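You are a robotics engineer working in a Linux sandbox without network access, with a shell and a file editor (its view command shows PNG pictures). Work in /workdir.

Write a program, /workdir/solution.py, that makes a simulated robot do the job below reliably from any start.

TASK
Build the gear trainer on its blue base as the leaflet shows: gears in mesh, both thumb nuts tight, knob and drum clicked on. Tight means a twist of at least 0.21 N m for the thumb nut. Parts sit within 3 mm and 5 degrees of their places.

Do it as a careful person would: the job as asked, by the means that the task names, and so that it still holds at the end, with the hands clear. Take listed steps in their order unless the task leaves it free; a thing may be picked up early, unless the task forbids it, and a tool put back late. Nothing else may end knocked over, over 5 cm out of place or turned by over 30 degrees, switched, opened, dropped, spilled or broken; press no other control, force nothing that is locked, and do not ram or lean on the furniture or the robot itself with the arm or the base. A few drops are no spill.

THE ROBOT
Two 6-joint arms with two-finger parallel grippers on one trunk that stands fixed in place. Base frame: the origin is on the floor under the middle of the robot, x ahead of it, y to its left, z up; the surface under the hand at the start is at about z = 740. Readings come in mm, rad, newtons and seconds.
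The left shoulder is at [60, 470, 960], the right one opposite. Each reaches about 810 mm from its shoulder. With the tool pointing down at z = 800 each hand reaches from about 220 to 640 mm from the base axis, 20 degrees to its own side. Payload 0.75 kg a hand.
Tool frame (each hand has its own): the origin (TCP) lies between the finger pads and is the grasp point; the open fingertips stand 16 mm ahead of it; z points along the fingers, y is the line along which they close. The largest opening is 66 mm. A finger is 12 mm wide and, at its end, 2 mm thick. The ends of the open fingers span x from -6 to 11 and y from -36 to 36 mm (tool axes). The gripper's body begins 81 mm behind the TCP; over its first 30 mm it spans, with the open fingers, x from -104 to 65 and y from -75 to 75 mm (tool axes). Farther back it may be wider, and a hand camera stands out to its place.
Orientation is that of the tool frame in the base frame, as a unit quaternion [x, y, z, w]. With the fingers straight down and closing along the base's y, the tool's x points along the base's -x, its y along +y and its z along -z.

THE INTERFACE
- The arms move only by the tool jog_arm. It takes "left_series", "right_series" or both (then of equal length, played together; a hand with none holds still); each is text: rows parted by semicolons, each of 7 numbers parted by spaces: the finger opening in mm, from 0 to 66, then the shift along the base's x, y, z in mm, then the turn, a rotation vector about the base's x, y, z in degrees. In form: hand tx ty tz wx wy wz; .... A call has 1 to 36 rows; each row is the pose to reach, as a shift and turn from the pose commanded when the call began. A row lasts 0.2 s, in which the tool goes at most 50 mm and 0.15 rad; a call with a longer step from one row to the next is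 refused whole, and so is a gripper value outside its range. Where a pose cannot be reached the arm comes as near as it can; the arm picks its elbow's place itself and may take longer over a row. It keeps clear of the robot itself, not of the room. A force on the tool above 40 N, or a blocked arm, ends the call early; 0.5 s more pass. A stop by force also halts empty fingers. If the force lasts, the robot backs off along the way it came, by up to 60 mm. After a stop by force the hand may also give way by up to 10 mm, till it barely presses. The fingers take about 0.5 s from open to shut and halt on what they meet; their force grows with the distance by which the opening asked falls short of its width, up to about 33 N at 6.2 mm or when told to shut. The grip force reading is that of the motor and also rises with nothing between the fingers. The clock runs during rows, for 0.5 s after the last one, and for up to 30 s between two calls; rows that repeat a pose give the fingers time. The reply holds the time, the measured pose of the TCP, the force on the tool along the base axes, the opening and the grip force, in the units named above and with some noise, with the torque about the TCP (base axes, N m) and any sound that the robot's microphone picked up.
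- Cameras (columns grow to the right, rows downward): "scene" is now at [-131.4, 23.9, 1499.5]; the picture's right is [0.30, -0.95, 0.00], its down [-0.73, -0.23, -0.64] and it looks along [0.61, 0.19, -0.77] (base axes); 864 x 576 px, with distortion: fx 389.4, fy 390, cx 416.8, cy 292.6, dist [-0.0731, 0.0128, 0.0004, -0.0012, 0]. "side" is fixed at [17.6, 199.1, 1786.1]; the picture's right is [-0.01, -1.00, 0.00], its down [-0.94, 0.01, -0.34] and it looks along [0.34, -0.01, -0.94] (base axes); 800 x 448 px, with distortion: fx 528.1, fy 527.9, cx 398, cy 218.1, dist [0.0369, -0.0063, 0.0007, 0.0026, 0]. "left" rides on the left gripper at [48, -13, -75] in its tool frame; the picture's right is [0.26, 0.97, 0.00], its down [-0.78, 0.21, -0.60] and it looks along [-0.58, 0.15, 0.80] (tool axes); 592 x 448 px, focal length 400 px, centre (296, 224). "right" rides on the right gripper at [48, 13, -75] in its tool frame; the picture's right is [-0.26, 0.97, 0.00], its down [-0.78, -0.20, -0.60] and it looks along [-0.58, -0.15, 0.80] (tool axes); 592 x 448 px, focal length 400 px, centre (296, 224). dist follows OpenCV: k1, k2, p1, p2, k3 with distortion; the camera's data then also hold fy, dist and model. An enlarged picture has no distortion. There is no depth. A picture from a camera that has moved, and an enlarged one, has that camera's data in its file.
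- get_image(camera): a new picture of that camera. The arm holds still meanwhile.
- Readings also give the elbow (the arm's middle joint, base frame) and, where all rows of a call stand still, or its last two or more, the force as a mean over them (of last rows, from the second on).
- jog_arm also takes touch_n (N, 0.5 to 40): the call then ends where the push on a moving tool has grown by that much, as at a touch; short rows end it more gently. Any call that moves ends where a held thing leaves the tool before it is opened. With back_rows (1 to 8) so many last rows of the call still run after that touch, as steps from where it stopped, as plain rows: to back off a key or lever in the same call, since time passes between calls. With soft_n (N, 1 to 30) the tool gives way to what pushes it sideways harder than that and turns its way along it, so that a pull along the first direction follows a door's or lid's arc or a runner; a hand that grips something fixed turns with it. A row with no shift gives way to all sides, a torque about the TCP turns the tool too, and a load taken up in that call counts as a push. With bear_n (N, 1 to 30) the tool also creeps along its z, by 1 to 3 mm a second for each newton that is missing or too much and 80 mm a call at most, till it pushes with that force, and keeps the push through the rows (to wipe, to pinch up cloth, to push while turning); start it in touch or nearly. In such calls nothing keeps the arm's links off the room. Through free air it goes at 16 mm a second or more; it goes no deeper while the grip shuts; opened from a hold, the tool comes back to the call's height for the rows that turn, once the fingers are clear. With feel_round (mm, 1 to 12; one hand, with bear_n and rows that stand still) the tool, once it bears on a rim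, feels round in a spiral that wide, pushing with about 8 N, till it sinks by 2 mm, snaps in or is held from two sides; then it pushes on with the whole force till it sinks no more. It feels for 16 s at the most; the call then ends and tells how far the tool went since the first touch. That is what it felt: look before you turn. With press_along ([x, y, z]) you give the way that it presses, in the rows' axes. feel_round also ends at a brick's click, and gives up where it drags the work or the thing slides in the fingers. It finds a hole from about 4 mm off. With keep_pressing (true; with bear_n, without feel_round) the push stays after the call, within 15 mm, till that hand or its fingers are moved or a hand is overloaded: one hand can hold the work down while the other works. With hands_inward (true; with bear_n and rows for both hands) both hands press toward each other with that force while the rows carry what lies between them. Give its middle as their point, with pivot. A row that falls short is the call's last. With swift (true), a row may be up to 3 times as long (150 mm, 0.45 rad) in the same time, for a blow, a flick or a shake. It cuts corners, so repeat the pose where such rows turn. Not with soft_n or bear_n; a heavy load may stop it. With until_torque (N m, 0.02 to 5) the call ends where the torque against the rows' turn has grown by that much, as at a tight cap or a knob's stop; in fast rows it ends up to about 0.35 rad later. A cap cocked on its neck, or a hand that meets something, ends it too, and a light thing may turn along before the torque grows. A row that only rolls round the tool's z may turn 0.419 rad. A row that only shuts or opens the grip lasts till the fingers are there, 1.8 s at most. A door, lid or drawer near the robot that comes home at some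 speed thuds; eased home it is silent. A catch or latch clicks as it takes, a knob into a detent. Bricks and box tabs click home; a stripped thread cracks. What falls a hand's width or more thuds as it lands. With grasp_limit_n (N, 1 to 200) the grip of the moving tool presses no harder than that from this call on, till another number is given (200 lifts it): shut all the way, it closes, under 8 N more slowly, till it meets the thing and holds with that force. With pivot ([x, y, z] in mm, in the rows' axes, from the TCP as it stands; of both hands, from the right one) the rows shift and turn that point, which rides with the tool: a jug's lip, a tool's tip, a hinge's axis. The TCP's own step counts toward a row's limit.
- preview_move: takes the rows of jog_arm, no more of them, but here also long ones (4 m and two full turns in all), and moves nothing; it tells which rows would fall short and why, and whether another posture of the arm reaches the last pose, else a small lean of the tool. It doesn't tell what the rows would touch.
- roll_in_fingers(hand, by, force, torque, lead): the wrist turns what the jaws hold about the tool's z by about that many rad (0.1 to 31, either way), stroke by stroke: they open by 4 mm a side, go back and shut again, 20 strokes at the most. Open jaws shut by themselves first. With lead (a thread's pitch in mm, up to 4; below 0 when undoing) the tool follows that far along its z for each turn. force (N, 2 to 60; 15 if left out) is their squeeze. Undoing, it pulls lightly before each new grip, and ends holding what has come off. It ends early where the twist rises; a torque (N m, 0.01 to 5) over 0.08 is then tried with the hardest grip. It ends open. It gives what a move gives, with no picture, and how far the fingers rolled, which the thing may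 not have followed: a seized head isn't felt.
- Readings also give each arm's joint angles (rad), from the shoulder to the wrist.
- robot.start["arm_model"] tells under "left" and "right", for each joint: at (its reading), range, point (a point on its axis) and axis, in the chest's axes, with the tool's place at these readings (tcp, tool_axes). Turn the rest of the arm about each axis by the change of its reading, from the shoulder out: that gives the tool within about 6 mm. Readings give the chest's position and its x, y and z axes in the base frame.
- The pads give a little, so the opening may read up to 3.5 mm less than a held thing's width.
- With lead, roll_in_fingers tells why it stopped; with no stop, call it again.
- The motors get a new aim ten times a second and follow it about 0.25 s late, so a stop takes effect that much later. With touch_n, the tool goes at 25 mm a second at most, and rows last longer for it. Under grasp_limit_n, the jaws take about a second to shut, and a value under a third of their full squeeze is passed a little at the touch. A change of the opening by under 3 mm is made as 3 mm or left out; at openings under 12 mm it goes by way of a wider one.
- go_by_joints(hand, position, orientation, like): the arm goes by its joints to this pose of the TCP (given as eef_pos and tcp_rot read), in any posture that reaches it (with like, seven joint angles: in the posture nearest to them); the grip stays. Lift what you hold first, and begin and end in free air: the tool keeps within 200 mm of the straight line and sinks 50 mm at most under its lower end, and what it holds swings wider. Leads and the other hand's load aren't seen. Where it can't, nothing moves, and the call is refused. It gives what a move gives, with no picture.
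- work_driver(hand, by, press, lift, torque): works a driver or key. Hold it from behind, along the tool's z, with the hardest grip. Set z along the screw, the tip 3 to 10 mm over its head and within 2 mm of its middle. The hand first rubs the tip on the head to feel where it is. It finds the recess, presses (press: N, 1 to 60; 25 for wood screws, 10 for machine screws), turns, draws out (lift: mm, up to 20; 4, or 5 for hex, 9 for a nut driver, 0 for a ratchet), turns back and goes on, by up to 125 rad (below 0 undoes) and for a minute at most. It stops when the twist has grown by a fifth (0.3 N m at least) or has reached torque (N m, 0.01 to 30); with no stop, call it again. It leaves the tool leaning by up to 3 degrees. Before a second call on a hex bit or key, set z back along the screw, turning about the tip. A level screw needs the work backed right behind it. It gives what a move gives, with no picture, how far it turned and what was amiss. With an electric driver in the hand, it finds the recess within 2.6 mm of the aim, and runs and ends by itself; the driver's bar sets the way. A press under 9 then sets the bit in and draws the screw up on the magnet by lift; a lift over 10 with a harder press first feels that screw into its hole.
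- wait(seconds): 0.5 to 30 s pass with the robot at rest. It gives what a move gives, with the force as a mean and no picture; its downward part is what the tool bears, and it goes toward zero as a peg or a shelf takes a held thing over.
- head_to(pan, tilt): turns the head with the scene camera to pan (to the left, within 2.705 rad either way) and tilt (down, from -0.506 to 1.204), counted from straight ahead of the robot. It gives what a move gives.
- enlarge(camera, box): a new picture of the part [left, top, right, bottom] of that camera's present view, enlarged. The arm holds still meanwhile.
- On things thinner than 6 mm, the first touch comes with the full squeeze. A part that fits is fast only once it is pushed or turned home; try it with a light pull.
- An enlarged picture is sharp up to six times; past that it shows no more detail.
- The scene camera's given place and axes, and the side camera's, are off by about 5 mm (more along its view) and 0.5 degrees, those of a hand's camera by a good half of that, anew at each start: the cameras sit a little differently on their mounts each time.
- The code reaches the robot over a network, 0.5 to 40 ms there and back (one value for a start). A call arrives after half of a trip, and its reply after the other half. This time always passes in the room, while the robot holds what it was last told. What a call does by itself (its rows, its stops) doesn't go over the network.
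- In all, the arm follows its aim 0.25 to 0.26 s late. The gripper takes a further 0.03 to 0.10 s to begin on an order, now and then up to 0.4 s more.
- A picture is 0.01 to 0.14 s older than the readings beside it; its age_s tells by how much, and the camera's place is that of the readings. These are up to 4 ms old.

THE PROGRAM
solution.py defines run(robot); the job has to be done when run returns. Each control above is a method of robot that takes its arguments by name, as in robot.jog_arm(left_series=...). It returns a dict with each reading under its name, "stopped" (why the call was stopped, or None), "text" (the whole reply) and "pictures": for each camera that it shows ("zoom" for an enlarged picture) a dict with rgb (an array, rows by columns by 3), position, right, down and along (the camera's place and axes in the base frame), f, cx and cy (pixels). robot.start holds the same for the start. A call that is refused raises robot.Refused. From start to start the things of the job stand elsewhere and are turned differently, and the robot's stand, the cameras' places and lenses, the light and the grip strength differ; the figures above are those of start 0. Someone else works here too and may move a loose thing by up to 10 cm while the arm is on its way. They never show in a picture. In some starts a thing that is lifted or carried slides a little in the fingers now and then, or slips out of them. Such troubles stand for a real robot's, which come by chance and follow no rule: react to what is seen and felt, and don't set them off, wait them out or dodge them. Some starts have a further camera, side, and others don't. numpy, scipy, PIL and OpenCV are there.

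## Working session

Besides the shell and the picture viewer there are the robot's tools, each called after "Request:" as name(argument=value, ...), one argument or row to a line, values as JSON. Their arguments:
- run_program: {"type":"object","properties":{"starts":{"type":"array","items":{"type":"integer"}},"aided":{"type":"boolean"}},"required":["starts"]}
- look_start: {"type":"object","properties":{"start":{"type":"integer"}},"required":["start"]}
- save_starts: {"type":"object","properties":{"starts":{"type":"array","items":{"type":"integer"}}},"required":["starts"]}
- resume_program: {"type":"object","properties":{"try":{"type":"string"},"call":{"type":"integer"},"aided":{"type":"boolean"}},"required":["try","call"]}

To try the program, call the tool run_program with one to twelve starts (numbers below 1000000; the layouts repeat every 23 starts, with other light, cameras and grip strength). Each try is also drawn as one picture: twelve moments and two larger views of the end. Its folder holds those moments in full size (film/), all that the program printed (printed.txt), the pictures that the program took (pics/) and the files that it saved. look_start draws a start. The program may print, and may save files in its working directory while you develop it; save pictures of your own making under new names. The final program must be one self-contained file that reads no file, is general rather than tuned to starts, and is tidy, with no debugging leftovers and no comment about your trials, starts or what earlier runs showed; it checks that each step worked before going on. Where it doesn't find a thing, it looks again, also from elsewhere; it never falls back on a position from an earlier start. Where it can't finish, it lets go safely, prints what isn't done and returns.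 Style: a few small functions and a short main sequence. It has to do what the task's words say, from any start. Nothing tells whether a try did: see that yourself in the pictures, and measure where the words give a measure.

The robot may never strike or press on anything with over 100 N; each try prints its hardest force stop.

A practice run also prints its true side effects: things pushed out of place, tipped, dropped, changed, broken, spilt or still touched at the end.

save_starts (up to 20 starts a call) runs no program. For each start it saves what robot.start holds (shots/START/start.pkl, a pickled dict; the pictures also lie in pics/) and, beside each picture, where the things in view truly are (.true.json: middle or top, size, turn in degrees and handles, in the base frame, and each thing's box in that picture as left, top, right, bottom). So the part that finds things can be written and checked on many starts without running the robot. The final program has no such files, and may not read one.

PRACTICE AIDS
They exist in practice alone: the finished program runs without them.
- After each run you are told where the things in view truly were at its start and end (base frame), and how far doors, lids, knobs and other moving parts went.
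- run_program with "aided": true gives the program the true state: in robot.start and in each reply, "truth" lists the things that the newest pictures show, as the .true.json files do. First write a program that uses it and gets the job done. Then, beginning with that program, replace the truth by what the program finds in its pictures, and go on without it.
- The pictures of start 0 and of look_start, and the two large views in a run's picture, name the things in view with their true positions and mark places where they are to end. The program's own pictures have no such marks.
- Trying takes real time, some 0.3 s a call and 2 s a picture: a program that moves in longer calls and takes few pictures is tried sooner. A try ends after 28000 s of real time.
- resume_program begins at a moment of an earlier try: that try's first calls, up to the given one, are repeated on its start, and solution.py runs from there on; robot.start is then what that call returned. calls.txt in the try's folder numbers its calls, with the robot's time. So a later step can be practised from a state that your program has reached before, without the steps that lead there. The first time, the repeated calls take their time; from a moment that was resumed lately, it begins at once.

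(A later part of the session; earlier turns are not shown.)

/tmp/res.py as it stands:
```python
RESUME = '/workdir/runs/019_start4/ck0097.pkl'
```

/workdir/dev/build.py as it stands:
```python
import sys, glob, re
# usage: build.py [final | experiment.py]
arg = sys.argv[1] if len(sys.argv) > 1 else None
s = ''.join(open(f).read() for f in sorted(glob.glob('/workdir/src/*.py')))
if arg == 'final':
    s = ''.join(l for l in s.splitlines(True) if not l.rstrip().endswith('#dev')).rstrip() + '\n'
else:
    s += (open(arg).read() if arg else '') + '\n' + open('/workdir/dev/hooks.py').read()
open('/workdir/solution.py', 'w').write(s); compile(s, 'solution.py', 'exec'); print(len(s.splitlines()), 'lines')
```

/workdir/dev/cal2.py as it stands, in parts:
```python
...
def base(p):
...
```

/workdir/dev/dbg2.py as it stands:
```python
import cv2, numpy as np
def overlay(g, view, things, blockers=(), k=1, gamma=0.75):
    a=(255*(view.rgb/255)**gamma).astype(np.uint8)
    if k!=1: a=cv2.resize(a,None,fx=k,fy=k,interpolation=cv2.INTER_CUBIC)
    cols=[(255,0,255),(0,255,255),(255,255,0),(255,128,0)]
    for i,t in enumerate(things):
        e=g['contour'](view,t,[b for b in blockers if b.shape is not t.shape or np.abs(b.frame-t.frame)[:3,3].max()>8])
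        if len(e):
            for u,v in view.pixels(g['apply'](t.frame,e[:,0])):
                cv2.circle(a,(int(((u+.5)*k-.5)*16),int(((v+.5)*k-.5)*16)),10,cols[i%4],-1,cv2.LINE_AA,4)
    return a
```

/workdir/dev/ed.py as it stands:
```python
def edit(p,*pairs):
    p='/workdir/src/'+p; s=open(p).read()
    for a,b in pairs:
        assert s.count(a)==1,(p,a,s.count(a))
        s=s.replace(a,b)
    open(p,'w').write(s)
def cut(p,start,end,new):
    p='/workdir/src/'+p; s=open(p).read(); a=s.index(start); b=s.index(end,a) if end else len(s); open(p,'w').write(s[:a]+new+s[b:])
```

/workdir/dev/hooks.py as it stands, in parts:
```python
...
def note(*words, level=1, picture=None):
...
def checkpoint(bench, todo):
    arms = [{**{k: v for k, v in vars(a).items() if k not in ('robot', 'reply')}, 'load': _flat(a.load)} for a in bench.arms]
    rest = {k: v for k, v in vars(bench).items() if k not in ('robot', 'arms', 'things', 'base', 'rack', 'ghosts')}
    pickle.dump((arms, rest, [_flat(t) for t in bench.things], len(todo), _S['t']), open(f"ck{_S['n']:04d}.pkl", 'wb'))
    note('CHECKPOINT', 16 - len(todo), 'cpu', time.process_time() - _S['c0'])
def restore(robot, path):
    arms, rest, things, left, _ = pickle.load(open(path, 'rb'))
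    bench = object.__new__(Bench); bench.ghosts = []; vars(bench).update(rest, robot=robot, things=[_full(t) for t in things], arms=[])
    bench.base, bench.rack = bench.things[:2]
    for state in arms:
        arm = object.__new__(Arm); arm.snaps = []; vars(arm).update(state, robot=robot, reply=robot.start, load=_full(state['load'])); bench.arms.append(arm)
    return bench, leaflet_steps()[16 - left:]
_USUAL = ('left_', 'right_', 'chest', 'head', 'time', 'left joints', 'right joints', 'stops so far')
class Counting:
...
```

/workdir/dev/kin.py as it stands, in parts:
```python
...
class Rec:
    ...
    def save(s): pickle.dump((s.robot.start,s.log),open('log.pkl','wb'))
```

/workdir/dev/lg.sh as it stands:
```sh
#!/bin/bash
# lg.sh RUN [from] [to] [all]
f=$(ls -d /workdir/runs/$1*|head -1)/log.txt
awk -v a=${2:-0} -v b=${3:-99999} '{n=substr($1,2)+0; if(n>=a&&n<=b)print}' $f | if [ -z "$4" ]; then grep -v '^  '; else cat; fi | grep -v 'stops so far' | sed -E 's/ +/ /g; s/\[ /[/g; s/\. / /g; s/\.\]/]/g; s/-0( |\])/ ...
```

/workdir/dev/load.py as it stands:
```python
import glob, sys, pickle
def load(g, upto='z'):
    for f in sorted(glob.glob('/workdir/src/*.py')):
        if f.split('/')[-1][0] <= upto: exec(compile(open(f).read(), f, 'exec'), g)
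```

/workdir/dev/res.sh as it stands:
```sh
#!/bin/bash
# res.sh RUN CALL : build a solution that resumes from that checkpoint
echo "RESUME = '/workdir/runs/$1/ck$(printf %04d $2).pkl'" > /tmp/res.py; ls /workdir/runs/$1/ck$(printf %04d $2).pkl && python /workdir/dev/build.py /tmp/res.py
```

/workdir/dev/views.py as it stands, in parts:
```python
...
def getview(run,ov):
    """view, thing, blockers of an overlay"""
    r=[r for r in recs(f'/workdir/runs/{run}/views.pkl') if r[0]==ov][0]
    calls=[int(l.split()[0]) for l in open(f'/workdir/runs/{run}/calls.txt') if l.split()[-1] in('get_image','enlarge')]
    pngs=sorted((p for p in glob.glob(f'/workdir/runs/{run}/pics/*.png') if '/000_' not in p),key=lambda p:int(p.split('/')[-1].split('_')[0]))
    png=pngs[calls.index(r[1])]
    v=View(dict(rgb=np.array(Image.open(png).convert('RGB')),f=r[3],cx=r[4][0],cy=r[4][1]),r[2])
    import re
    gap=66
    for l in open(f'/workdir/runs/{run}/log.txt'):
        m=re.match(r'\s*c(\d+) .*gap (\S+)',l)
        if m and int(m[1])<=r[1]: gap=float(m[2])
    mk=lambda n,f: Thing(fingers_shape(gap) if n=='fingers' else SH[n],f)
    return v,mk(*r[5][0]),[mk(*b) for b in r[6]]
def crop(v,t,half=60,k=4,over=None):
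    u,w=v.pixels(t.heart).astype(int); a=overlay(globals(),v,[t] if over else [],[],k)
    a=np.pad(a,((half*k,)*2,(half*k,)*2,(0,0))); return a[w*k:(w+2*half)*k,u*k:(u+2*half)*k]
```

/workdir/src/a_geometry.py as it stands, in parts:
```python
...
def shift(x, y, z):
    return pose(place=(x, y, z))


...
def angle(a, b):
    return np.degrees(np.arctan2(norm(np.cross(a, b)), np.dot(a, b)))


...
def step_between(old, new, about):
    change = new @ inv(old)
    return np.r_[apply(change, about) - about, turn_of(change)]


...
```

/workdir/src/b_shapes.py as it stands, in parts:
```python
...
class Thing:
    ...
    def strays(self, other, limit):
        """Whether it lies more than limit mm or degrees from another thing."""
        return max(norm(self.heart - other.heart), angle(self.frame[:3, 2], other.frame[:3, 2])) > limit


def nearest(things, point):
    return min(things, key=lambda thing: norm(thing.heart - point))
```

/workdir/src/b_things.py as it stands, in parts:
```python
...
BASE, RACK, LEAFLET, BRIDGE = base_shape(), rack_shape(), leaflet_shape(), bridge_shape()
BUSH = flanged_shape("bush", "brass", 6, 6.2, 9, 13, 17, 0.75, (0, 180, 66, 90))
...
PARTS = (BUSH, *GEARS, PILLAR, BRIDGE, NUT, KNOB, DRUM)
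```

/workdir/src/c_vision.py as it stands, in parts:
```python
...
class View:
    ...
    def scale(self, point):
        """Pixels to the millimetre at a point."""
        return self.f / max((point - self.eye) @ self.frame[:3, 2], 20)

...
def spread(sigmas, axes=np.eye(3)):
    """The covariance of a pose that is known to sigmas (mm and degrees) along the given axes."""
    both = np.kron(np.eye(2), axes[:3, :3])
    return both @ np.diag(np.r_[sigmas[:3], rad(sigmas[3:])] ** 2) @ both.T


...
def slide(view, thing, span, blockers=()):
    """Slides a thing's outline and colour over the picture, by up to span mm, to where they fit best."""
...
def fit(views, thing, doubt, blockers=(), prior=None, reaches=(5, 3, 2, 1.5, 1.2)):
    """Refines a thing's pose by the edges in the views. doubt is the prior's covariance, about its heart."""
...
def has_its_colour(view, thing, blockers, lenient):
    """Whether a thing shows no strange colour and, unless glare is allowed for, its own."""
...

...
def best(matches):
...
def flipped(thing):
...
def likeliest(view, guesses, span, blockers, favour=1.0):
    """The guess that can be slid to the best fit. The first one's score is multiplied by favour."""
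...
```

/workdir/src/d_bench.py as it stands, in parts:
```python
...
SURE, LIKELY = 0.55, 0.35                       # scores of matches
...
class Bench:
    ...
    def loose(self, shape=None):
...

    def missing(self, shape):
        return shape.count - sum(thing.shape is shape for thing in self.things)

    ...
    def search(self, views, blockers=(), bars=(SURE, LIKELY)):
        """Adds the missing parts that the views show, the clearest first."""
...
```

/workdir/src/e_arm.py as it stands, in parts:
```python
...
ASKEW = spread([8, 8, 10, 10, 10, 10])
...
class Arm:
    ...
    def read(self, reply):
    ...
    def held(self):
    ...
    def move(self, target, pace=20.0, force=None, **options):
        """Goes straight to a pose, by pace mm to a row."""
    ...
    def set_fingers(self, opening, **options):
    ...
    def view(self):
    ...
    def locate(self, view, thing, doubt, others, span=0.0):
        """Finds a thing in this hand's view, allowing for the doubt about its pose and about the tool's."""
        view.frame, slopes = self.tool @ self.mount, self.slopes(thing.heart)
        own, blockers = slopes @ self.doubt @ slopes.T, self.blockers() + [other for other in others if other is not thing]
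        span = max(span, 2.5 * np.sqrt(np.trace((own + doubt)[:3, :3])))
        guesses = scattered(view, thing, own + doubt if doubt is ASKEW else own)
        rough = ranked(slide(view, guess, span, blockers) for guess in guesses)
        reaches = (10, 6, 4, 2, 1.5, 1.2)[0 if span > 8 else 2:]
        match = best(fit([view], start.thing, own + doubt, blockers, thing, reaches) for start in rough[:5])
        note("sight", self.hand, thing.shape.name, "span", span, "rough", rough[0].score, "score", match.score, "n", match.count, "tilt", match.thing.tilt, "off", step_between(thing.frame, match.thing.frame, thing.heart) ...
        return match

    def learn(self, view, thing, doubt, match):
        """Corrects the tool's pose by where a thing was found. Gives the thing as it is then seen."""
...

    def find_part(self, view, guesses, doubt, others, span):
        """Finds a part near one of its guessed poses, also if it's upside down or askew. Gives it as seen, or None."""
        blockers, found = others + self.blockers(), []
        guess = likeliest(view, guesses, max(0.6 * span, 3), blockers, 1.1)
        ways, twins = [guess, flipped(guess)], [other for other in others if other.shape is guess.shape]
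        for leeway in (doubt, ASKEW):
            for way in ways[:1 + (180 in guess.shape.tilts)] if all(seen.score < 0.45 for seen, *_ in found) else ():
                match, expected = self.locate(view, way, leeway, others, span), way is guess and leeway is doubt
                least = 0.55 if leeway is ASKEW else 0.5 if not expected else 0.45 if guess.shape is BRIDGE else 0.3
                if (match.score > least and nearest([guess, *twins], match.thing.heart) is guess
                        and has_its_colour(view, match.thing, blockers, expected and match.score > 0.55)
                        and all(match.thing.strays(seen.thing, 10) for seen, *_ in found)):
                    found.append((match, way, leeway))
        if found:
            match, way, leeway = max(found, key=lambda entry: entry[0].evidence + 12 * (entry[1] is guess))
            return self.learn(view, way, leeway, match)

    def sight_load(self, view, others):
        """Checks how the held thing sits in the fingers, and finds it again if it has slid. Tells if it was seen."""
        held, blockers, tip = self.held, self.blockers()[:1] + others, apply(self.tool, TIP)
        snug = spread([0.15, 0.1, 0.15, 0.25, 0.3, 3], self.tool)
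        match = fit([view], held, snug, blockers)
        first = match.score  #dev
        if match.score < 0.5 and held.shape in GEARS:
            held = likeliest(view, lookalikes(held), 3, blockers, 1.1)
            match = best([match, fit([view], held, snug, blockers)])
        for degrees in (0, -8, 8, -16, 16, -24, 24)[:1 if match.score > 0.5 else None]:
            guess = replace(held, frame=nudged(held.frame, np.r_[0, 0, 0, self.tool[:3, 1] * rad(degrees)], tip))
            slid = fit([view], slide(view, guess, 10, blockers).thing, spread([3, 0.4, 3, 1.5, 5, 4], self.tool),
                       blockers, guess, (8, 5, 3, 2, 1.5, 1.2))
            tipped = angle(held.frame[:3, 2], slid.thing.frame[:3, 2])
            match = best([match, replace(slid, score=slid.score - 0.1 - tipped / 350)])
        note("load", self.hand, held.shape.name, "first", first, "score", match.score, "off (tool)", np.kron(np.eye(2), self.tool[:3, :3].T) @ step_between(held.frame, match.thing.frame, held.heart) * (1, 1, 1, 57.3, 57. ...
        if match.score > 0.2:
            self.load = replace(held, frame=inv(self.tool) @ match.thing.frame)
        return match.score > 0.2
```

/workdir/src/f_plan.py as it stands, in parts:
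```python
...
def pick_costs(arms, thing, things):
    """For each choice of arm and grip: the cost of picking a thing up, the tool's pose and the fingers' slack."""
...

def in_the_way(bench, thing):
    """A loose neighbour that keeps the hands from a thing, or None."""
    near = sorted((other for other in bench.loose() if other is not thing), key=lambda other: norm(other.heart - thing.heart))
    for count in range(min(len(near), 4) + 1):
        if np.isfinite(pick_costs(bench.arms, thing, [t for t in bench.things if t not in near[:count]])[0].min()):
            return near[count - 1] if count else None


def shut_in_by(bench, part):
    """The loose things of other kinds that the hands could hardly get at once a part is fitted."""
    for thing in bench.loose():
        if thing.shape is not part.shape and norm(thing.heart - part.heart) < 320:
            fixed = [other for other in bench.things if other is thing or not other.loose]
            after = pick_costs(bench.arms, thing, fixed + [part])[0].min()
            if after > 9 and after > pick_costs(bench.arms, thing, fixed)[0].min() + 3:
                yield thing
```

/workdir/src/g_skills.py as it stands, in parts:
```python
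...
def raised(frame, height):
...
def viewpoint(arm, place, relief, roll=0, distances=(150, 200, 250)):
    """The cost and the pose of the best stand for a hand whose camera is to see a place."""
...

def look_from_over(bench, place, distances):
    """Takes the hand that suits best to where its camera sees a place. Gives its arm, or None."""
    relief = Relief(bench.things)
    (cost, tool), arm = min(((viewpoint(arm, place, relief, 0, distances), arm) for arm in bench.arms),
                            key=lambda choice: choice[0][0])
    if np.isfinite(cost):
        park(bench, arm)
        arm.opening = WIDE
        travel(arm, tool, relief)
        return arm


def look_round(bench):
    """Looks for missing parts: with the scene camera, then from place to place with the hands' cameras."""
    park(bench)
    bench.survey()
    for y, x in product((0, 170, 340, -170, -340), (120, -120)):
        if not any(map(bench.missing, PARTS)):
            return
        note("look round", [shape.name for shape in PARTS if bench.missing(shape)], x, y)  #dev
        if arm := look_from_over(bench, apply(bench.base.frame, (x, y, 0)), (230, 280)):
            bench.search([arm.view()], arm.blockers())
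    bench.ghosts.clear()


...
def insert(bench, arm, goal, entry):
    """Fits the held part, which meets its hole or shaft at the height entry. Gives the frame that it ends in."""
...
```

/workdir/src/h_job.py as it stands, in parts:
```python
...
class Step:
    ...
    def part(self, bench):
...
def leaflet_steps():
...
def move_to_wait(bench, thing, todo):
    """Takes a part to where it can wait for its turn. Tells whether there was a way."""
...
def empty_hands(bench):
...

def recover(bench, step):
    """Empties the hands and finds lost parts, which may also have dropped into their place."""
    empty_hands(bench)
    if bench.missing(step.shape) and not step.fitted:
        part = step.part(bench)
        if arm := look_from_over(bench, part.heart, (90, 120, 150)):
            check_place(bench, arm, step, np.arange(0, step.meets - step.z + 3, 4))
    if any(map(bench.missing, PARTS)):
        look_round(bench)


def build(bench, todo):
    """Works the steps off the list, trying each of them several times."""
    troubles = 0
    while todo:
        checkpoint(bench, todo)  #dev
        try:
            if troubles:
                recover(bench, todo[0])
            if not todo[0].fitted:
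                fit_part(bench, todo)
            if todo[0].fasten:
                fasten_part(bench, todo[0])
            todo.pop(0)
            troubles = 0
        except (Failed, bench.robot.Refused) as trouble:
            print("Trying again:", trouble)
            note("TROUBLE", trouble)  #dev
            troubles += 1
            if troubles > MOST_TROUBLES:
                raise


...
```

```bash
cd /workdir; bash dev/lg.sh 032_start144 640 656 | grep -vE "base span|CHECKPOINT" | cut -c1-150; bash dev/lg.sh 032_start142 | grep -B12 -A12 "TROUBLE the bush slipped" | grep -vE "base span|CHECKPOINT" | cut -c1-150; for d in runs/02[4-9]* runs/03*; do grep -H "left the tool" $d/log.txt 2>/dev/null | sed -E 's/.*runs.([0-9]+_start[0-9]+).*(c[0-9]+) .*row ([0-9]+).*/\1 \2 row\3/' ; done | tr '\n' ';'
```

```text
c642 t1489 twist -48.98 T [28 -10 14] gap 26.20
c643 t1490 twist -48.49 T [19 -8 35] gap 26.20
c644 t1491 twist -47.60 T [-36 10 35] gap 26.20
c645 t1492 twist -46.31 T [-5 14 36] gap 26.20
c646 t1493 twist -45.29 T [18 -8 38] gap 26.20
c649 t1496 sight right thumb nut span 12.79 rough 0.51 score 0.59 n 89 tilt 0.23 off [-0.4 0.1 -3 -0.2 0 0 ] [ov204 n649]
c649 t1496 sight right thumb nut span 12.79 rough 0.28 score 0.14 n 112 tilt 179.95 off [-0.1 -0.4 -6.6 0 0 0 ] [ov205 n649]
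c649 t1496 FAST True [0 0 0 0 0 0 0 32 38] counted 0.10 seen [-0.4 0 0.1]
c649 t1496 LEG knob 48.00 [511.4 -222 748.6] tilt 0.32 right 5.19 last lean 39.74 slack 18
c652 t1506 sight right knob span 20 rough 0.78 score 0.43 n 158 tilt 0.32 off [-1 -0.5 0 0 0 0 ] [ov206 n652]
c652 t1506 sight right knob span 20 rough 0.50 score 0.47 n 220 tilt 179.69 off [1 -1.7 0 0 0 0 ] [ov207 n652]
c652 t1506 sight right knob span 37.87 rough 0.84 score 0.60 n 126 tilt 14.65 off [2.6 -3.5 4.4 9.8 11.3 0.2] [ov208 n652]
c652 t1506 sight right knob span 37.87 rough 0.53 score 0.44 n 231 tilt 176.46 off [0.7 -1.6 -0.3 -2.7 -1.9 -0.6] [ov209 n652]
c654 t1517 sight right knob span 5.87 rough 0.72 score 0.40 n 117 tilt 13.93 off [-0.2 0.8 -0.4 -0.1 -0.8 -0.3] [ov210 n654]
c654 t1517 sight right knob span 5.87 rough 0.32 score 0.20 n 144 tilt 165.53 off [0.2 0.3 -0.2 0 -0.3 -0.1] [ov211 n654]
c654 t1517 sight right knob span 37.85 rough 0.81 score 0.69 n 119 tilt 8.70 off [-3 2.7 -5.3 -4.2 -4.3 0 ] [ov212 n654]
c654 t1517 sight right knob span 37.85 rough 0.49 score 0.45 n 209 tilt 179.42 off [-5.5 4.3 -11.5 -9.2 -10.7 -0.4] [ov213 n654]
c273 t590 LEG bush 0 [540.8 -49.2 750.9] tilt 0.23 right 2.94 last lean 29.98 slack 18
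c277 t605 sight right bush span 20 rough 0.74 score 0.55 n 88 tilt 0.23 off [-1.2 -0.5 -0.1 0 0 0 ] [ov107 n277]
c277 t605 sight right bush span 20 rough 0.63 score 0.43 n 137 tilt 179.78 off [-1.4 1.9 0.1 0 0 0 ] [ov108 n277]
c279 t608 sight right bush span 5 rough 0.80 score 0.44 n 71 tilt 0.24 off [0.8 0 -0.1 0 0 0 ] [ov109 n279]
c279 t608 sight right bush span 5 rough 0.59 score 0.32 n 107 tilt 179.79 off [-1 0.1 0.1 0 0 0 ] [ov110 n279]
c279 t608 sight right bush span 37.83 rough 0.81 score 0.70 n 71 tilt 0.49 off [-0.2 0.1 -4.7 -0.1 0.7 0 ] [ov111 n279]
c279 t608 sight right bush span 37.83 rough 0.68 score 0.50 n 107 tilt 171.76 off [-0.2 0.1 4.2 -3.7 7.6 0 ] [ov112 n279]
c282 t618 gripped bush gap 24.60 force 30.40 in tool [-5.7 0.5 25.9] planned [-5.7 0 25.7]
c282 t618 turn 1.11 clash 0.00
c283 t621 TEXT heard: thud
c283 t621 TEXT stopped in row 10 (right hand): the held thing left the tool
c283 t621 TROUBLE the bush slipped out of the fingers
c286 t630 sight right bush span 12.80 rough 0.14 score 0.30 n 94 tilt 0.11 off [0.1 0.1 3.2 -0.1 0.1 0 ] [ov114 n286]
c286 t630 sight right bush span 12.79 rough 0.13 score 0.27 n 45 tilt 179.93 off [-0.1 0 -1.9 0 -0.1 0 ] [ov115 n286]
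c286 t630 sight right bush span 37.77 rough 0.45 score 0.25 n 83 tilt 0.75 off [-3.9 1.9 0.3 -0.6 0.4 0 ] [ov116 n286]
c286 t630 sight right bush span 37.77 rough 0.55 score 0.30 n 139 tilt 177.57 off [-5.1 -3.2 7.8 -0.4 -2.4 0.1] [ov117 n286]
c294 t641 look round ['bush'] 120 0
c297 t648 look round ['bush'] -120 0
c299 t652 look round ['bush'] 120 170
c303 t663 look round ['bush'] -120 170
c305 t673 look round ['bush'] 120 340
c307 t680 look round ['bush'] -120 340
024_start11 c354 row6;024_start33 c274 row7;024_start33 c508 row6;025_start28 c67 row7;025_start33 c282 row6;028_start73 c43 row7;030_start99 c44 row7;030_start99 c473 row8;031_start115 c88 row6;031_start115 c146 row6;031_start117 c106 row5;031_start122 c156 row6;031_start122 c178 row5;031_start125 c353 row6;032_start142 c283 row10;032_start144 c44 row6;032_start146 c228 row7;032_start146 c247 row10;
```

View /workdir/runs/032_start142/pics/438_left.png

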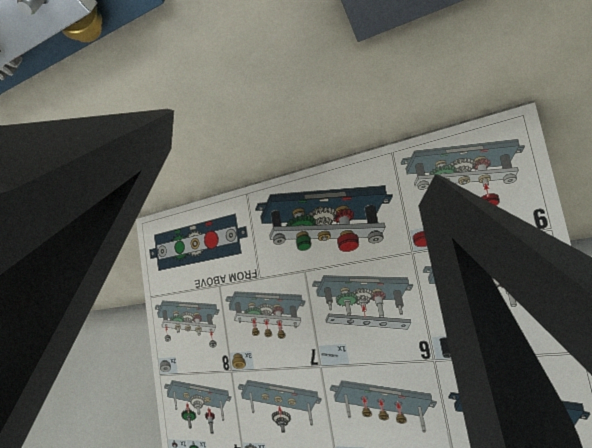

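```bash
cd /workdir; cat > /tmp/t.py <<'E'
exec(open('/workdir/dev/views.py').read())
a,b=[],[]
for run,ov in (('032_start139',174),('032_start144',206),('031_start124',190)):
    v,t,B=getview(run,ov); a.append(crop(v,t,64,3,False)); b.append(crop(v,t,64,3,True))
    m=fit([v],t,spread([5,5,5,2,2,5]),B); print(m.score,step_between(t.frame,m.thing.frame,t.heart)*(1,1,1,57,57,57), angle(t.heart-v.eye,-Z))
Image.fromarray(np.vstack([np.hstack(a),np.hstack(b)])).save('/tmp/a.png')
E
python /tmp/t.py
```

```text
0.6767527541000794 [ 1.   -0.12 -1.86 -0.   -0.18  0.01] 26.952850582627256
0.6773356571006438 [ 1.27 -0.56 -0.44 -0.03 -0.16  0.  ] 24.69141892890116
0.7498893348743157 [-0.07  0.14 -0.38  0.15  0.14 -0.01] 21.7263122029625
```

View /tmp/a.png

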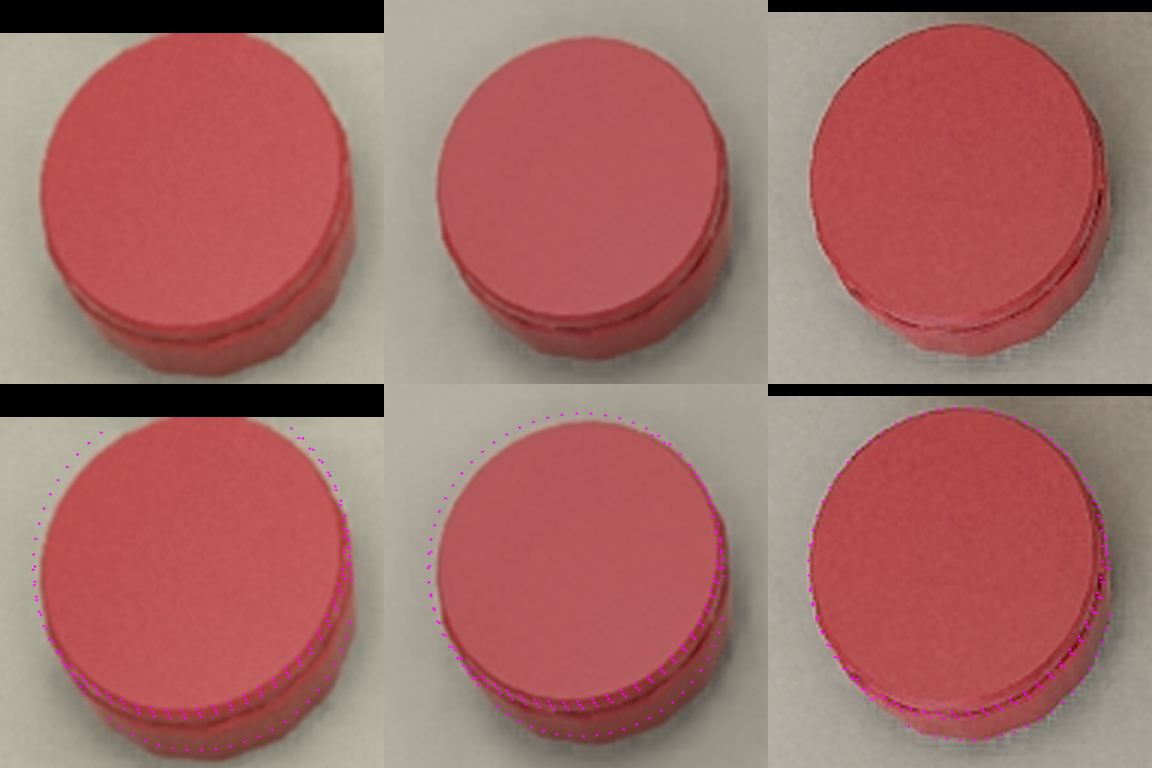

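```bash
cd /workdir; cat > /tmp/sched.py <<'E'
exec(open('/workdir/dev/views.py').read())
import re, multiprocessing as mp
S=[(10,6,4,2,1.5,1.2),(4,2,1.5,1.2),(2.5,1.5,1.2)]
def one(run):
    out=[]; last=None
    for l in open(f'/workdir/runs/{run}/log.txt'):
        m=re.search(r'(c\d+) .*sight (left|right) (.*?) span (\S+) .*score (\S+) .*\[ov(\d+)',l)
        if m and m[3] not in('base','rack','bridge') and m[1]!=last and float(m[4])==20 and float(m[5])>.3:
            last=m[1]; v,t,B=getview(run,int(m[6])); level=t.tilt%178<2
            doubt=(spread([4,4,.3,.2,.2,5] if level else [4,4,1.5,4,4,6]))+spread([1,1,1,.3,.3,.3])
            g=replace(t,frame=shift(*np.random.default_rng(int(m[6])).normal(0,1.5,2),0)@t.frame)
            r=slide(v,g,20,B); ms=[fit([v],r.thing,doubt,B,g,s) for s in S]
            ms.append(fit([v],best(ms).thing,doubt,B,g,S[1]))
            out.append((t.shape.name,float(m[5]),*[x.score for x in ms]))
    return out
with mp.Pool(2) as p: R=sum(p.map(one,[r.split('/')[-1] for r in sorted(glob.glob('/workdir/runs/032*'))]),[])
for n in sorted({r[0] for r in R}):
    a=np.array([r[1:] for r in R if r[0]==n]); a=np.c_[a,a[:,[1,3]].max(1)]; print(n,len(a),'mean',a.mean(0),'p10',np.percentile(a,10,axis=0))
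E
time python /tmp/sched.py
```

```text
bush 79 mean [0.6  0.6  0.61 0.6  0.61 0.61] p10 [0.48 0.48 0.49 0.49 0.49 0.49]
drum 11 mean [0.71 0.72 0.72 0.72 0.72 0.72] p10 [0.63 0.63 0.63 0.63 0.63 0.63]
green gear 13 mean [0.72 0.72 0.72 0.72 0.72 0.72] p10 [0.67 0.68 0.68 0.68 0.68 0.68]
knob 14 mean [0.63 0.64 0.66 0.68 0.69 0.68] p10 [0.43 0.44 0.48 0.59 0.59 0.59]
pillar 32 mean [0.71 0.72 0.72 0.72 0.72 0.72] p10 [0.65 0.66 0.66 0.66 0.66 0.66]
red gear 13 mean [0.63 0.63 0.64 0.64 0.64 0.64] p10 [0.53 0.53 0.54 0.54 0.53 0.54]
thumb nut 24 mean [0.6  0.6  0.6  0.61 0.61 0.61] p10 [0.52 0.53 0.53 0.53 0.53 0.53]
white gear 16 mean [0.51 0.53 0.52 0.52 0.53 0.53] p10 [0.4  0.5  0.43 0.44 0.5  0.5 ]
real	0m17.464s
user	0m31.076s
sys	0m0.585s
```

```bash
cd /workdir; bash dev/lg.sh 032_start147 190 300 | grep -vE "CHECKPOINT|turn" | cut -c1-140 | head -90
```

```text
c193 t431 sight left base span 2.35 rough 0.17 score 0.68 n 210 tilt 0.02 off [0.1 0.2 0.3 0 0 0 ] [ov074 n193]
c193 t431 sight left green gear span 12.80 rough 0.58 score 0.50 n 111 tilt 0.29 off [0.2 -0.3 -3.7 -0.3 0.1 1.9] [ov075 n193]
c193 t431 DONE green gear 0.32 -3.67 0.29
c193 t431 LEG pillar 104.00 [304.2 -170.2 761.5] tilt 0.32 left 4.18 last lean 35.10 slack 18
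c198 t453 sight left pillar span 20 rough 0.59 score 0.77 n 100 tilt 0.30 off [-0.3 -2 0.1 0 0 0 ] [ov076 n198]
c200 t456 sight left pillar span 5 rough 0.58 score 0.73 n 68 tilt 0.28 off [-0.3 1.6 -0.1 0 0 -0.1] [ov077 n200]
c203 t460 gripped pillar gap 18.60 force 33.10 in tool [-15.5 1 38.2] planned [-15.1 0 37.2]
c206 t467 sight left base span 3.14 rough 0.22 score 0.80 n 158 tilt 0.04 off [-0.3 -0.2 0.1 0 0 -0.1] [ov078 n206]
c206 t467 load left pillar first 0.22 score 0.53 off (tool) [3.7 0 0 0 6.3 -0.3] [ov079 n206]
c208 t470 sight left base span 2.47 rough 0.23 score 0.79 n 129 tilt 0.04 off [-0.5 -0.1 0 0 0 -0.1] [ov080 n208]
c208 t470 load left pillar first 0.66 score 0.66 off (tool) [0 0 0 0 0 0] [ov081 n208]
c210 t471 sight left base span 1.88 rough 0.23 score 0.80 n 131 tilt 0.02 off [0 0 0 0 0 0] [ov082 n210]
c210 t471 load left pillar first 0.65 score 0.65 off (tool) [0 0 0 0 0 0] [ov083 n210]
c212 t474 sink aim 62.80 at [0.6 -0.5 66.5 -0.2 -0.1 -0.2] F [-2.5 1.5 6.7]
c214 t480 sink aim 62.80 at [1.6 -1.3 66.3 -0.2 -0.3 0 ] F [16.5 -8.2 -2.8]
c216 t486 sink aim 62.80 at [1.5 -0.6 66.5 -0.4 -0.3 0.1] F [5 -3 5.5]
c219 t491 sight left base span 2.57 rough 0.23 score 0.80 n 128 tilt 0.03 off [-0.3 0 0 0 0 -0.1] [ov084 n219]
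c219 t491 load left pillar first 0.65 score 0.65 off (tool) [0 0 0 0 0 0.2] [ov085 n219]
c221 t492 sight left base span 1.78 rough 0.23 score 0.77 n 127 tilt 0.01 off [-0.2 0 0 0 0 -0.1] [ov086 n221]
c221 t492 load left pillar first 0.66 score 0.66 off (tool) [0 0 0 0 0 0.1] [ov087 n221]
c224 t496 sink aim 62.80 at [1 -0.8 66.8 -0.3 -0.2 -0.1] F [2.8 -0.8 7.1]
c226 t502 sink aim 62.80 at [1.9 -0.7 66.6 -0.2 -0.5 0.2] F [16.1 -7.8 -1.5]
c228 t509 sink aim 62.80 at [1.3 0.6 66.7 -0.2 -0.5 0 ] F [-0.5 1.3 3.8]
c231 t513 sight left base span 2.63 rough 0.23 score 0.80 n 126 tilt 0.01 off [-0.2 0.1 -0.1 0 0 0 ] [ov088 n231]
c231 t513 load left pillar first 0.65 score 0.65 off (tool) [0 0 0 0 0 0.1] [ov089 n231]
c233 t514 sight left base span 1.92 rough 0.23 score 0.79 n 128 tilt 0.01 off [-0.1 0 0 0 0 0 ] [ov090 n233]
c233 t514 load left pillar first 0.64 score 0.64 off (tool) [0 0 0 0 0 0.1] [ov091 n233]
c235 t518 sink aim 62.80 at [-0.4 -0.9 63.4 -0.2 0 0 ] F [1.5 -1.3 3.5]
c236 t519 sink aim 51.80 at [-0.8 -1.1 52.4 -0.2 0 -0.2] F [1.8 -1.7 4 ]
c237 t521 sink aim 40.80 at [0 -1.5 50.7 -0.8 0.3 0.3] F [-8 6.5 14.4]
c239 t527 sink aim 40.80 at [0.2 0 50.8 -0.5 0.2 0.2] F [-14.7 10.5 12.7]
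c241 t534 sink aim 40.80 at [0 0.1 50.8 -0.6 0.4 0.3] F [-3.4 5.5 15.4]
c244 t539 sight left base span 2.71 rough 0.23 score 0.80 n 126 tilt 0.02 off [-0.3 0 0 0 0 0 ] [ov092 n244]
c244 t539 load left pillar first 0.64 score 0.64 off (tool) [0 0 0 0 0 -0.1] [ov093 n244]
c246 t541 sight left base span 1.93 rough 0.23 score 0.79 n 128 tilt 0.03 off [-0.3 -0.1 0 0 0 0 ] [ov094 n246]
c246 t541 load left pillar first 0.65 score 0.65 off (tool) [0 0 0 0 0 0] [ov095 n246]
c248 t544 sink aim 62.80 at [0.4 -1 66.5 -0.2 -0.1 -0.2] F [-0.2 0.5 6.5]
c250 t550 sink aim 62.80 at [-0.4 -2.3 65.7 -0.2 -0.3 0 ] F [15.8 -9.1 -1.9]
c252 t556 sink aim 62.80 at [-0.4 -2.5 65.6 -0.5 -0.3 -0.3] F [-7.1 2.4 4.6]
c255 t560 sight left base span 2.61 rough 0.23 score 0.80 n 126 tilt 0.04 off [0.1 0.2 -0.1 0 0 0 ] [ov096 n255]
c255 t560 load left pillar first 0.65 score 0.65 off (tool) [0 0 0 0 0 0.1] [ov097 n255]
c257 t562 sight left base span 1.91 rough 0.23 score 0.79 n 129 tilt 0.04 off [0 -0.2 0.1 0 0 0 ] [ov098 n257]
c257 t562 load left pillar first 0.66 score 0.66 off (tool) [0 0 0 0 0 0] [ov099 n257]
c262 t568 sink aim 62.80 at [0.7 -0.4 66.5 -0.2 0 0 ] F [3.5 -1.2 7.5]
c264 t574 sink aim 62.80 at [1.5 -1.3 66.2 -0.3 -0.3 0.2] F [16.4 -9.3 -1.6]
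c266 t580 sink aim 62.80 at [2 -0.7 66.4 -0.2 -0.2 0.2] F [15.9 -8.1 -2.2]
c267 t582 TROUBLE the pillar doesn't go in
c270 t589 sight left base span 4.33 rough -1.00 score 0.00 n 0 tilt 0.00 off [0 0 0 0 0 0] [ov100 n270]
c270 t589 load left pillar first 0.62 score 0.62 off (tool) [0 0 0 0 0 0.3] [ov101 n270]
c272 t590 sight left base span 4.31 rough -1.00 score 0.00 n 0 tilt 0.00 off [0 0 0 0 0 0] [ov102 n272]
c272 t590 load left pillar first 0.62 score 0.62 off (tool) [0 0 0 0 0 0] [ov103 n272]
c277 t598 LEG pillar 104.00 [349.9 319.7 761.5] tilt 0.00 left 0.28 last lean -5.00 slack 18
c280 t609 sight left pillar span 20 rough 0.71 score 0.73 n 97 tilt 0.03 off [7.8 0.7 0 0 0 0 ] [ov104 n280]
c282 t612 sight left pillar span 5 rough 0.79 score 0.68 n 101 tilt 0.03 off [0 -0.6 -0.1 0 0 0 ] [ov105 n282]
c285 t616 gripped pillar gap 18.30 force 32.90 in tool [6.7 -0.5 41.7] planned [6.3 0 41.5]
c288 t623 sight left base span 2.82 rough 0.29 score 0.75 n 240 tilt 0.08 off [-0.5 -0.2 0.3 -0.1 0.1 -0.1] [ov106 n288]
c288 t623 load left pillar first 0.31 score 0.47 off (tool) [-1.4 0.1 1.1 0.7 1.8 -0.9] [ov107 n288]
c290 t625 sight left base span 2.39 rough 0.32 score 0.76 n 234 tilt 0.04 off [-0.2 0.1 0 0 0 0 ] [ov108 n290]
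c290 t625 load left pillar first 0.57 score 0.57 off (tool) [0 0 0 0 0 -0.1] [ov109 n290]
c295 t632 sink aim 62.80 at [0.1 -0.1 62.9 0.1 0 -0.1] F [1 -0.5 3.7]
c296 t633 sink aim 51.80 at [0.7 0.2 52.6 0 -0.1 -0.1] F [0.1 -0.9 3.5]
c297 t635 sink aim 40.80 at [0.8 -0.2 40.4 0 0.1 -0.2] F [-2.2 1.9 3.9]
c298 t637 sink aim 29.80 at [1 -0.8 30.2 -0.1 -0.1 -0.2] F [2.9 -2.4 5.3]
c299 t638 sink aim 18.80 at [1.1 -0.9 20.7 -0.2 -0.2 -0.1] F [3.2 -1.5 4.3]
c300 t640 sink aim 7.80 at [1 -1.1 10.9 -0.1 -0.1 -0.2] F [0.8 -0.8 5.2]
```

```bash
cd /workdir; python - <<'E'
exec(open('dev/ed.py').read())
edit('e_arm.py', ('''        reaches = (10, 6, 4, 2, 1.5, 1.2)[0 if span > 8 else 2:]
        match = best(fit([view], start.thing, own + doubt, blockers, thing, reaches) for start in rough[:5])
''','''        starts = [(start, (10, 6, 4, 2, 1.5, 1.2)[0 if span > 8 else 2:]) for start in rough[:5]]
        match = best(fit([view], start.thing, own + doubt, blockers, thing, reaches)
                     for start, reaches in [*starts, (rough[0], (2.5, 1.5, 1.2))])
'''))
cut('e_arm.py','    def find_part(','    def sight_load(','''    def find_part(self, view, guesses, doubt, others, span):
        """Finds a part near one of its guessed poses, also if it's upside down or askew. Gives it as seen, or None."""
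        blockers, found = others + self.blockers(), []
        guess = likeliest(view, guesses, max(0.6 * span, 3), blockers, 1.1)
        ways, twins = [guess, flipped(guess)], [other for other in others if other.shape is guess.shape]
        for leeway, way in product((doubt, ASKEW), ways[:1 + (180 in guess.shape.tilts)]):
            least = 0.45 if guess.shape is BRIDGE else 0.3 if way is guess else 0.5
            if leeway is ASKEW:
                plain = max((match.score for match, _, used in found if used is doubt), default=0)
                if plain > 0.45 * (view.scale(guess.heart) > 3):        # only a close look tells a slight lean
                    break
                least = max(plain + 0.2, 0.55)
            match = self.locate(view, way, leeway, others, span)
            glare = way is guess and leeway is doubt and match.score > SURE
            if (match.score > least and nearest([guess, *twins], match.thing.heart) is guess
                    and has_its_colour(view, match.thing, blockers, glare)
                    and all(match.thing.strays(earlier.thing, 10) for earlier, *_ in found)):
                found.append((match, way, leeway))
        if found:
            match, way, leeway = max(found, key=lambda entry: entry[0].evidence + 12 * (entry[1] is guess))
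            return self.learn(view, way, leeway, match)

''')
edit('g_skills.py', ('''def look_from_over(bench, place, distances):''','''def look_from_over(bench, place, distances, roll=0):'''),
('''viewpoint(arm, place, relief, 0, distances), arm)''','''viewpoint(arm, place, relief, roll, distances), arm)'''),
('''    for y, x in product((0, 170, 340, -170, -340), (120, -120)):
''','''    along_base = [(0, 0, 90), (0, 0, -90)]          # these see both sides of the bridge
    for x, y, roll in along_base + [(x, y, 0) for y in (0, 170, 340, -170, -340) for x in (120, -120)]:
'''),('''(x, y, 0)), (230, 280)):''','''(x, y, 0)), (230, 280), roll):'''))
cut('f_plan.py','def in_the_way(','def shut_in_by(','''def pick_cost(bench, thing, things):
    return pick_costs(bench.arms, thing, things)[0].min()


def in_the_way(bench, thing):
    """A loose neighbour that keeps the hands from a thing, or None."""
    near = sorted(bench.loose(), key=lambda other: norm(other.heart - thing.heart))[1:]
    for count in range(min(len(near), 4) + 1):
        if np.isfinite(pick_cost(bench, thing, [other for other in bench.things if other not in near[:count]])):
            return near[count - 1] if count else None


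''')
cut('f_plan.py','def shut_in_by(',None,'''def shut_in_by(bench, part):
    """The loose things of other kinds that the hands could hardly get at once a part is fitted."""
    for thing in bench.loose():
        if thing.shape is not part.shape and norm(thing.heart - part.heart) < 320:
            after = pick_cost(bench, thing, [thing, part, *bench.fixed()])
            if after > 9 and after > pick_cost(bench, thing, [thing, *bench.fixed()]) + 3:
                yield thing


def is_shut_in(bench, thing):
    """Whether only fitted parts keep the hands from a loose thing."""
    return np.isinf(pick_cost(bench, thing, [thing, *bench.fixed()])) and np.isfinite(
        pick_cost(bench, thing, [thing, *(other for other in bench.things if other.shape not in PARTS)]))


''')
edit('d_bench.py', ('''    def missing(self, shape):''','''    def fixed(self):
        return [thing for thing in self.things if not thing.loose]

    def missing(self, shape):'''))
edit('h_job.py', ('''def recover(bench, step):
    """Empties the hands and finds lost parts, which may also have dropped into their place."""
    empty_hands(bench)
''','''def dig_out(bench, done, todo):
    """Takes fitted parts off again, the last first, as long as they shut in a part that has fallen among them."""
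    for thing in bench.loose():
        while done and not done[-1].fasten and not todo[0].fitted and is_shut_in(bench, thing):
            todo.insert(0, done.pop())
            part, todo[0].fitted = todo[0].fitted, None
            part.loose = True
            note("DIG", part.shape.name, "for", thing.shape.name, thing.heart)  #dev
            move_to_wait(bench, part, todo)


def recover(bench, step):
    """Empties the hands and finds lost parts, which may also have dropped into their place."""
    empty_hands(bench)
'''),('''    troubles = 0
    while todo:''','''    done, troubles = [], 0
    done = getattr(bench, "done", done)  #dev
    while todo:'''),('''                recover(bench, todo[0])
''','''                recover(bench, todo[0])
                dig_out(bench, done, todo)
'''),('''            todo.pop(0)
''','''            done.append(todo.pop(0))
'''))
s=open('dev/hooks.py').read()
s=s.replace('''    return bench, leaflet_steps()[16 - left:]
''','''    steps = leaflet_steps(); bench.done = steps[:16 - left]
    for step in bench.done: step.fitted = nearest(bench.fixed()[3:], step.part(bench).heart)
    return bench, steps[16 - left:]
''').replace("'rack', 'ghosts')","'rack', 'ghosts', 'done')")
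open('dev/hooks.py','w').write(s)
E
ls runs/032_start142/ck*; bash dev/lg.sh 032_start142 | grep CHECK | sed -n '11,16p'; bash dev/res.sh 032_start142 283
```

```text
runs/032_start142/ck0034.pkl
runs/032_start142/ck0054.pkl
runs/032_start142/ck0073.pkl
runs/032_start142/ck0093.pkl
runs/032_start142/ck0117.pkl
runs/032_start142/ck0142.pkl
runs/032_start142/ck0148.pkl
runs/032_start142/ck0201.pkl
runs/032_start142/ck0225.pkl
runs/032_start142/ck0250.pkl
runs/032_start142/ck0273.pkl
runs/032_start142/ck0283.pkl
runs/032_start142/ck0344.pkl
runs/032_start142/ck0372.pkl
runs/032_start142/ck0395.pkl
c273 t590 CHECKPOINT 9 cpu 151.25
c283 t621 CHECKPOINT 9 cpu 160.02
c344 t754 CHECKPOINT 10 cpu 181.51
c372 t807 CHECKPOINT 11 cpu 184.83
c372 t807 CHECKPOINT 11 cpu 185.97
c395 t858 CHECKPOINT 11 cpu 199.81
/workdir/runs/032_start142/ck0283.pkl
1935 lines
```

```bash
cd /workdir; bash dev/res.sh 032_start142 372
```

```text
/workdir/runs/032_start142/ck0372.pkl
1935 lines
```

Request:
resume_program(
  try="032_start142",
  call=372,
)

```text
start 142: the program ran to its end; ended at 2238 s after 660 calls; force stops 0; side effects: none; picture: runs/033_start142/film.png
truly, at the start (base frame, mm): brass bush middle [357.0, -13.0, 748.0], turned -100.0 degrees; brass bush middle [376.0, 122.0, 748.0], turned 128.0 degrees; brass bush middle [535.0, -51.0, 748.0], turned -79.0 degrees; brass bush middle [261.0, 256.0, 748.0], turned -16.0 degrees; brass bush middle [528.0, -187.0, 748.0], turned -116.0 degrees; brass bush middle [352.0, -98.0, 748.0], turned 131.0 degrees; red gear shaft middle [536.0, 4.0, 756.0], turned -37.0 degrees; white gear shaft middle [616.0, 177.0, 772.0], turned -143.0 degrees; green gear shaft middle [446.0, 235.0, 770.0], turned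 -146.0 degrees; bearing bridge middle [253.0, -9.0, 745.0], turned 77.0 degrees; spacer pillar middle [364.0, -168.0, 762.0], turned -8.0 degrees; spacer pillar middle [541.0, -533.0, 762.0], turned 147.0 degrees; thumb nut middle [369.0, -346.0, 747.0], turned 55.0 degrees; thumb nut middle [359.0, -287.0, 747.0], turned -55.0 degrees; hand knob middle [595.0, -278.0, 748.0], turned 81.0 degrees; output drum middle [599.0, -194.0, 748.0], turned 115.0 degrees
truly, at the end (base frame, mm): brass bush middle [447.0, -92.0, 757.0], turned -111.0 degrees; brass bush middle [447.0, -188.0, 811.0], turned 154.0 degrees; brass bush middle [447.0, -92.0, 811.0], turned 103.0 degrees; brass bush middle [447.0, -140.0, 811.0], turned 115.0 degrees; brass bush middle [447.0, -188.0, 757.0], turned -98.0 degrees; brass bush middle [447.0, -140.0, 757.0], turned 117.0 degrees; red gear shaft middle [447.0, -92.0, 792.0], turned 171.0 degrees; white gear shaft middle [447.0, -140.0, 786.0], turned 166.0 degrees; green gear shaft middle [447.0, -188.0, 792.0], turned -135.0 degrees; bearing bridge middle [447.0, -140.0, 806.0], turned 90.0 degrees; spacer pillar middle [447.0, -244.0, 780.0], turned -35.0 degrees; spacer pillar middle [447.0, -36.0, 780.0], turned -157.0 degrees; thumb nut middle [447.0, -244.0, 818.0], turned 73.0 degrees; thumb nut middle [447.0, -36.0, 818.0], turned -102.0 degrees; hand knob middle [447.0, -92.0, 831.0], turned 107.0 degrees; output drum middle [447.0, -188.0, 831.0], turned 118.0 degrees
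Trying again: no bush is to be found
```

```bash
cd /workdir; bash dev/lg.sh 033_start142 | grep -E "LEG|DIG|WAIT|look round|TROUBLE|DONE|HOME|FAST" | cut -c1-140 | head -50
```

```text
c0 t0 TROUBLE no bush is to be found
c14 t836 look round ['bush'] 0 0
c17 t845 DIG bush for bush [479.8 -61.5 770.7]
c17 t845 WAIT bush [452.7 -91 812.9] right 10.01 [302.4 -49.7 740 ]
c35 t890 DIG bush for bush [479.8 -61.5 770.7]
c35 t890 WAIT bush [452.9 -139 812.9] right 10.00 [257.9 -140 740 ]
c51 t925 DIG bridge for bush [479.8 -61.5 770.7]
c51 t925 WAIT bridge [452.9 -139 811 ] right 10.19 [574.5 -453.3 740 ]
c71 t962 DIG pillar for bush [479.8 -61.5 770.7]
c71 t962 WAIT pillar [453.5 -243 779.5] right 10.01 [257.7 -95 740 ]
c88 t994 DIG pillar for bush [479.8 -61.5 770.7]
c88 t994 WAIT pillar [452.4 -35 779.5] right 10.18 [302.2 -4.7 740 ]
c104 t1024 DIG green gear for bush [479.8 -61.5 770.7]
c104 t1024 WAIT green gear [453.2 -187 788.9] right 15.87 [363.9 -454.3 744.7]
c123 t1059 DIG red gear for bush [479.8 -61.5 770.7]
c123 t1059 WAIT red gear [452.7 -91 773.8] left 16.98 [451.6 184 745.1]
c146 t1109 WAIT bush [479.8 -61.5 770.7] right 13.17 [303.1 -184.7 740 ]
c166 t1161 LEG red gear 48.00 [455.4 184.1 769.1] tilt 0.36 left 3.96 last lean 34.86 slack 18
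c194 t1221 DONE red gear 0.33 -0.94 0.19
c194 t1221 LEG green gear -48.00 [394.5 -454.3 768.7] tilt 52.00 right 1.49 last lean 37.00 slack 18
c228 t1300 DONE green gear 0.28 0.28 0.53
c228 t1300 LEG pillar 104.00 [302.2 -4.7 761.5] tilt 0.00 right 0.23 last lean -10.00 slack 18
c252 t1341 DONE pillar 0.47 0.66 0.25
c252 t1341 LEG pillar -104.00 [257.7 -95 761.5] tilt 0.00 right 0.00 last lean -0.00 slack 18
c279 t1386 DONE pillar 0.35 1.81 0.27
c279 t1386 LEG bridge 0 [574.5 -453.3 750 ] tilt 0.00 right 0.11 last lean 0.00 slack 18
c303 t1427 DONE bridge 0.74 -0.37 0.40
c303 t1427 LEG bush 0 [302.4 -49.7 750.9] tilt 0.00 right 0.00 last lean 0.00 slack 18
c323 t1462 DONE bush 0.47 0.23 0.30
c323 t1462 LEG bush 48.00 [303.1 -184.7 750.9] tilt 0.00 right 0.02 last lean 0.00 slack 18
c347 t1501 DONE bush 0.35 0.32 0.34
c347 t1501 LEG bush -48.00 [257.9 -140 750.9] tilt 0.00 right 0.00 last lean -0.00 slack 18
c369 t1538 DONE bush 0.44 1.17 0.22
c369 t1538 LEG thumb nut 104.00 [365.8 -286.6 746.6] tilt 0.04 right 0.61 last lean -10.02 slack 18
c391 t1575 DONE thumb nut 0.25 0.95 0.51
c502 t1862 FAST True [0 0 0 0 0 0 23 35 35] counted 0.03 seen [0.1 0.3 0.1]
c502 t1862 LEG thumb nut -104.00 [375.7 -345.7 746.6] tilt 0.02 right 0.05 last lean 5.01 slack 18
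c522 t1894 DONE thumb nut 0.28 0.58 0.34
c599 t2135 FAST True [0 0 0 0 0 0 44] counted 0.03 seen [0.3 0.2 1.3]
c599 t2135 LEG knob 48.00 [602.4 -276.9 748.6] tilt 0.41 right 0.10 last lean -5.30 slack 18
c623 t2175 DONE knob 0.31 -0.14 0.47
c631 t2188 LEG drum -48.00 [606.1 -191.9 748.6] tilt 0.11 right 0.63 last lean -15.04 slack 18
c649 t2218 DONE drum 0.44 0.40 0.96
```

```bash
cd /workdir; cat > exp/chaos.py <<'E'

# practice only: lets go of lifted parts now and then, to exercise the recovery
_pick, _rng = pick, None
def pick(bench, leg):
    global _rng
    _rng = _rng or np.random.default_rng(int(abs(bench.base.frame[0, 3] * 1000)) % 100000)
    _pick(bench, leg)
    arm = leg.arm
    if _rng.random() < (0.2 if leg.thing.shape is BUSH else 0.35) and not any(
            norm((leg.thing.heart - t.heart)[:2]) < 15 for t in bench.fixed() if t.shape in PARTS):
        h = _rng.uniform(50, 110)
        arm.move(raised(arm.tool, h), 18)
        note("TEXT CHAOS drop", arm.load.shape.name, "from", arm.held.heart, "tilt", arm.held.tilt)
        load, arm.load = arm.load, None
        arm.set_fingers(arm.gap + 5)
        arm.load = load
        arm.set_fingers(0)
E
python dev/build.py exp/chaos.py; cp -r src old/src_034
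```

```text
1951 lines
```

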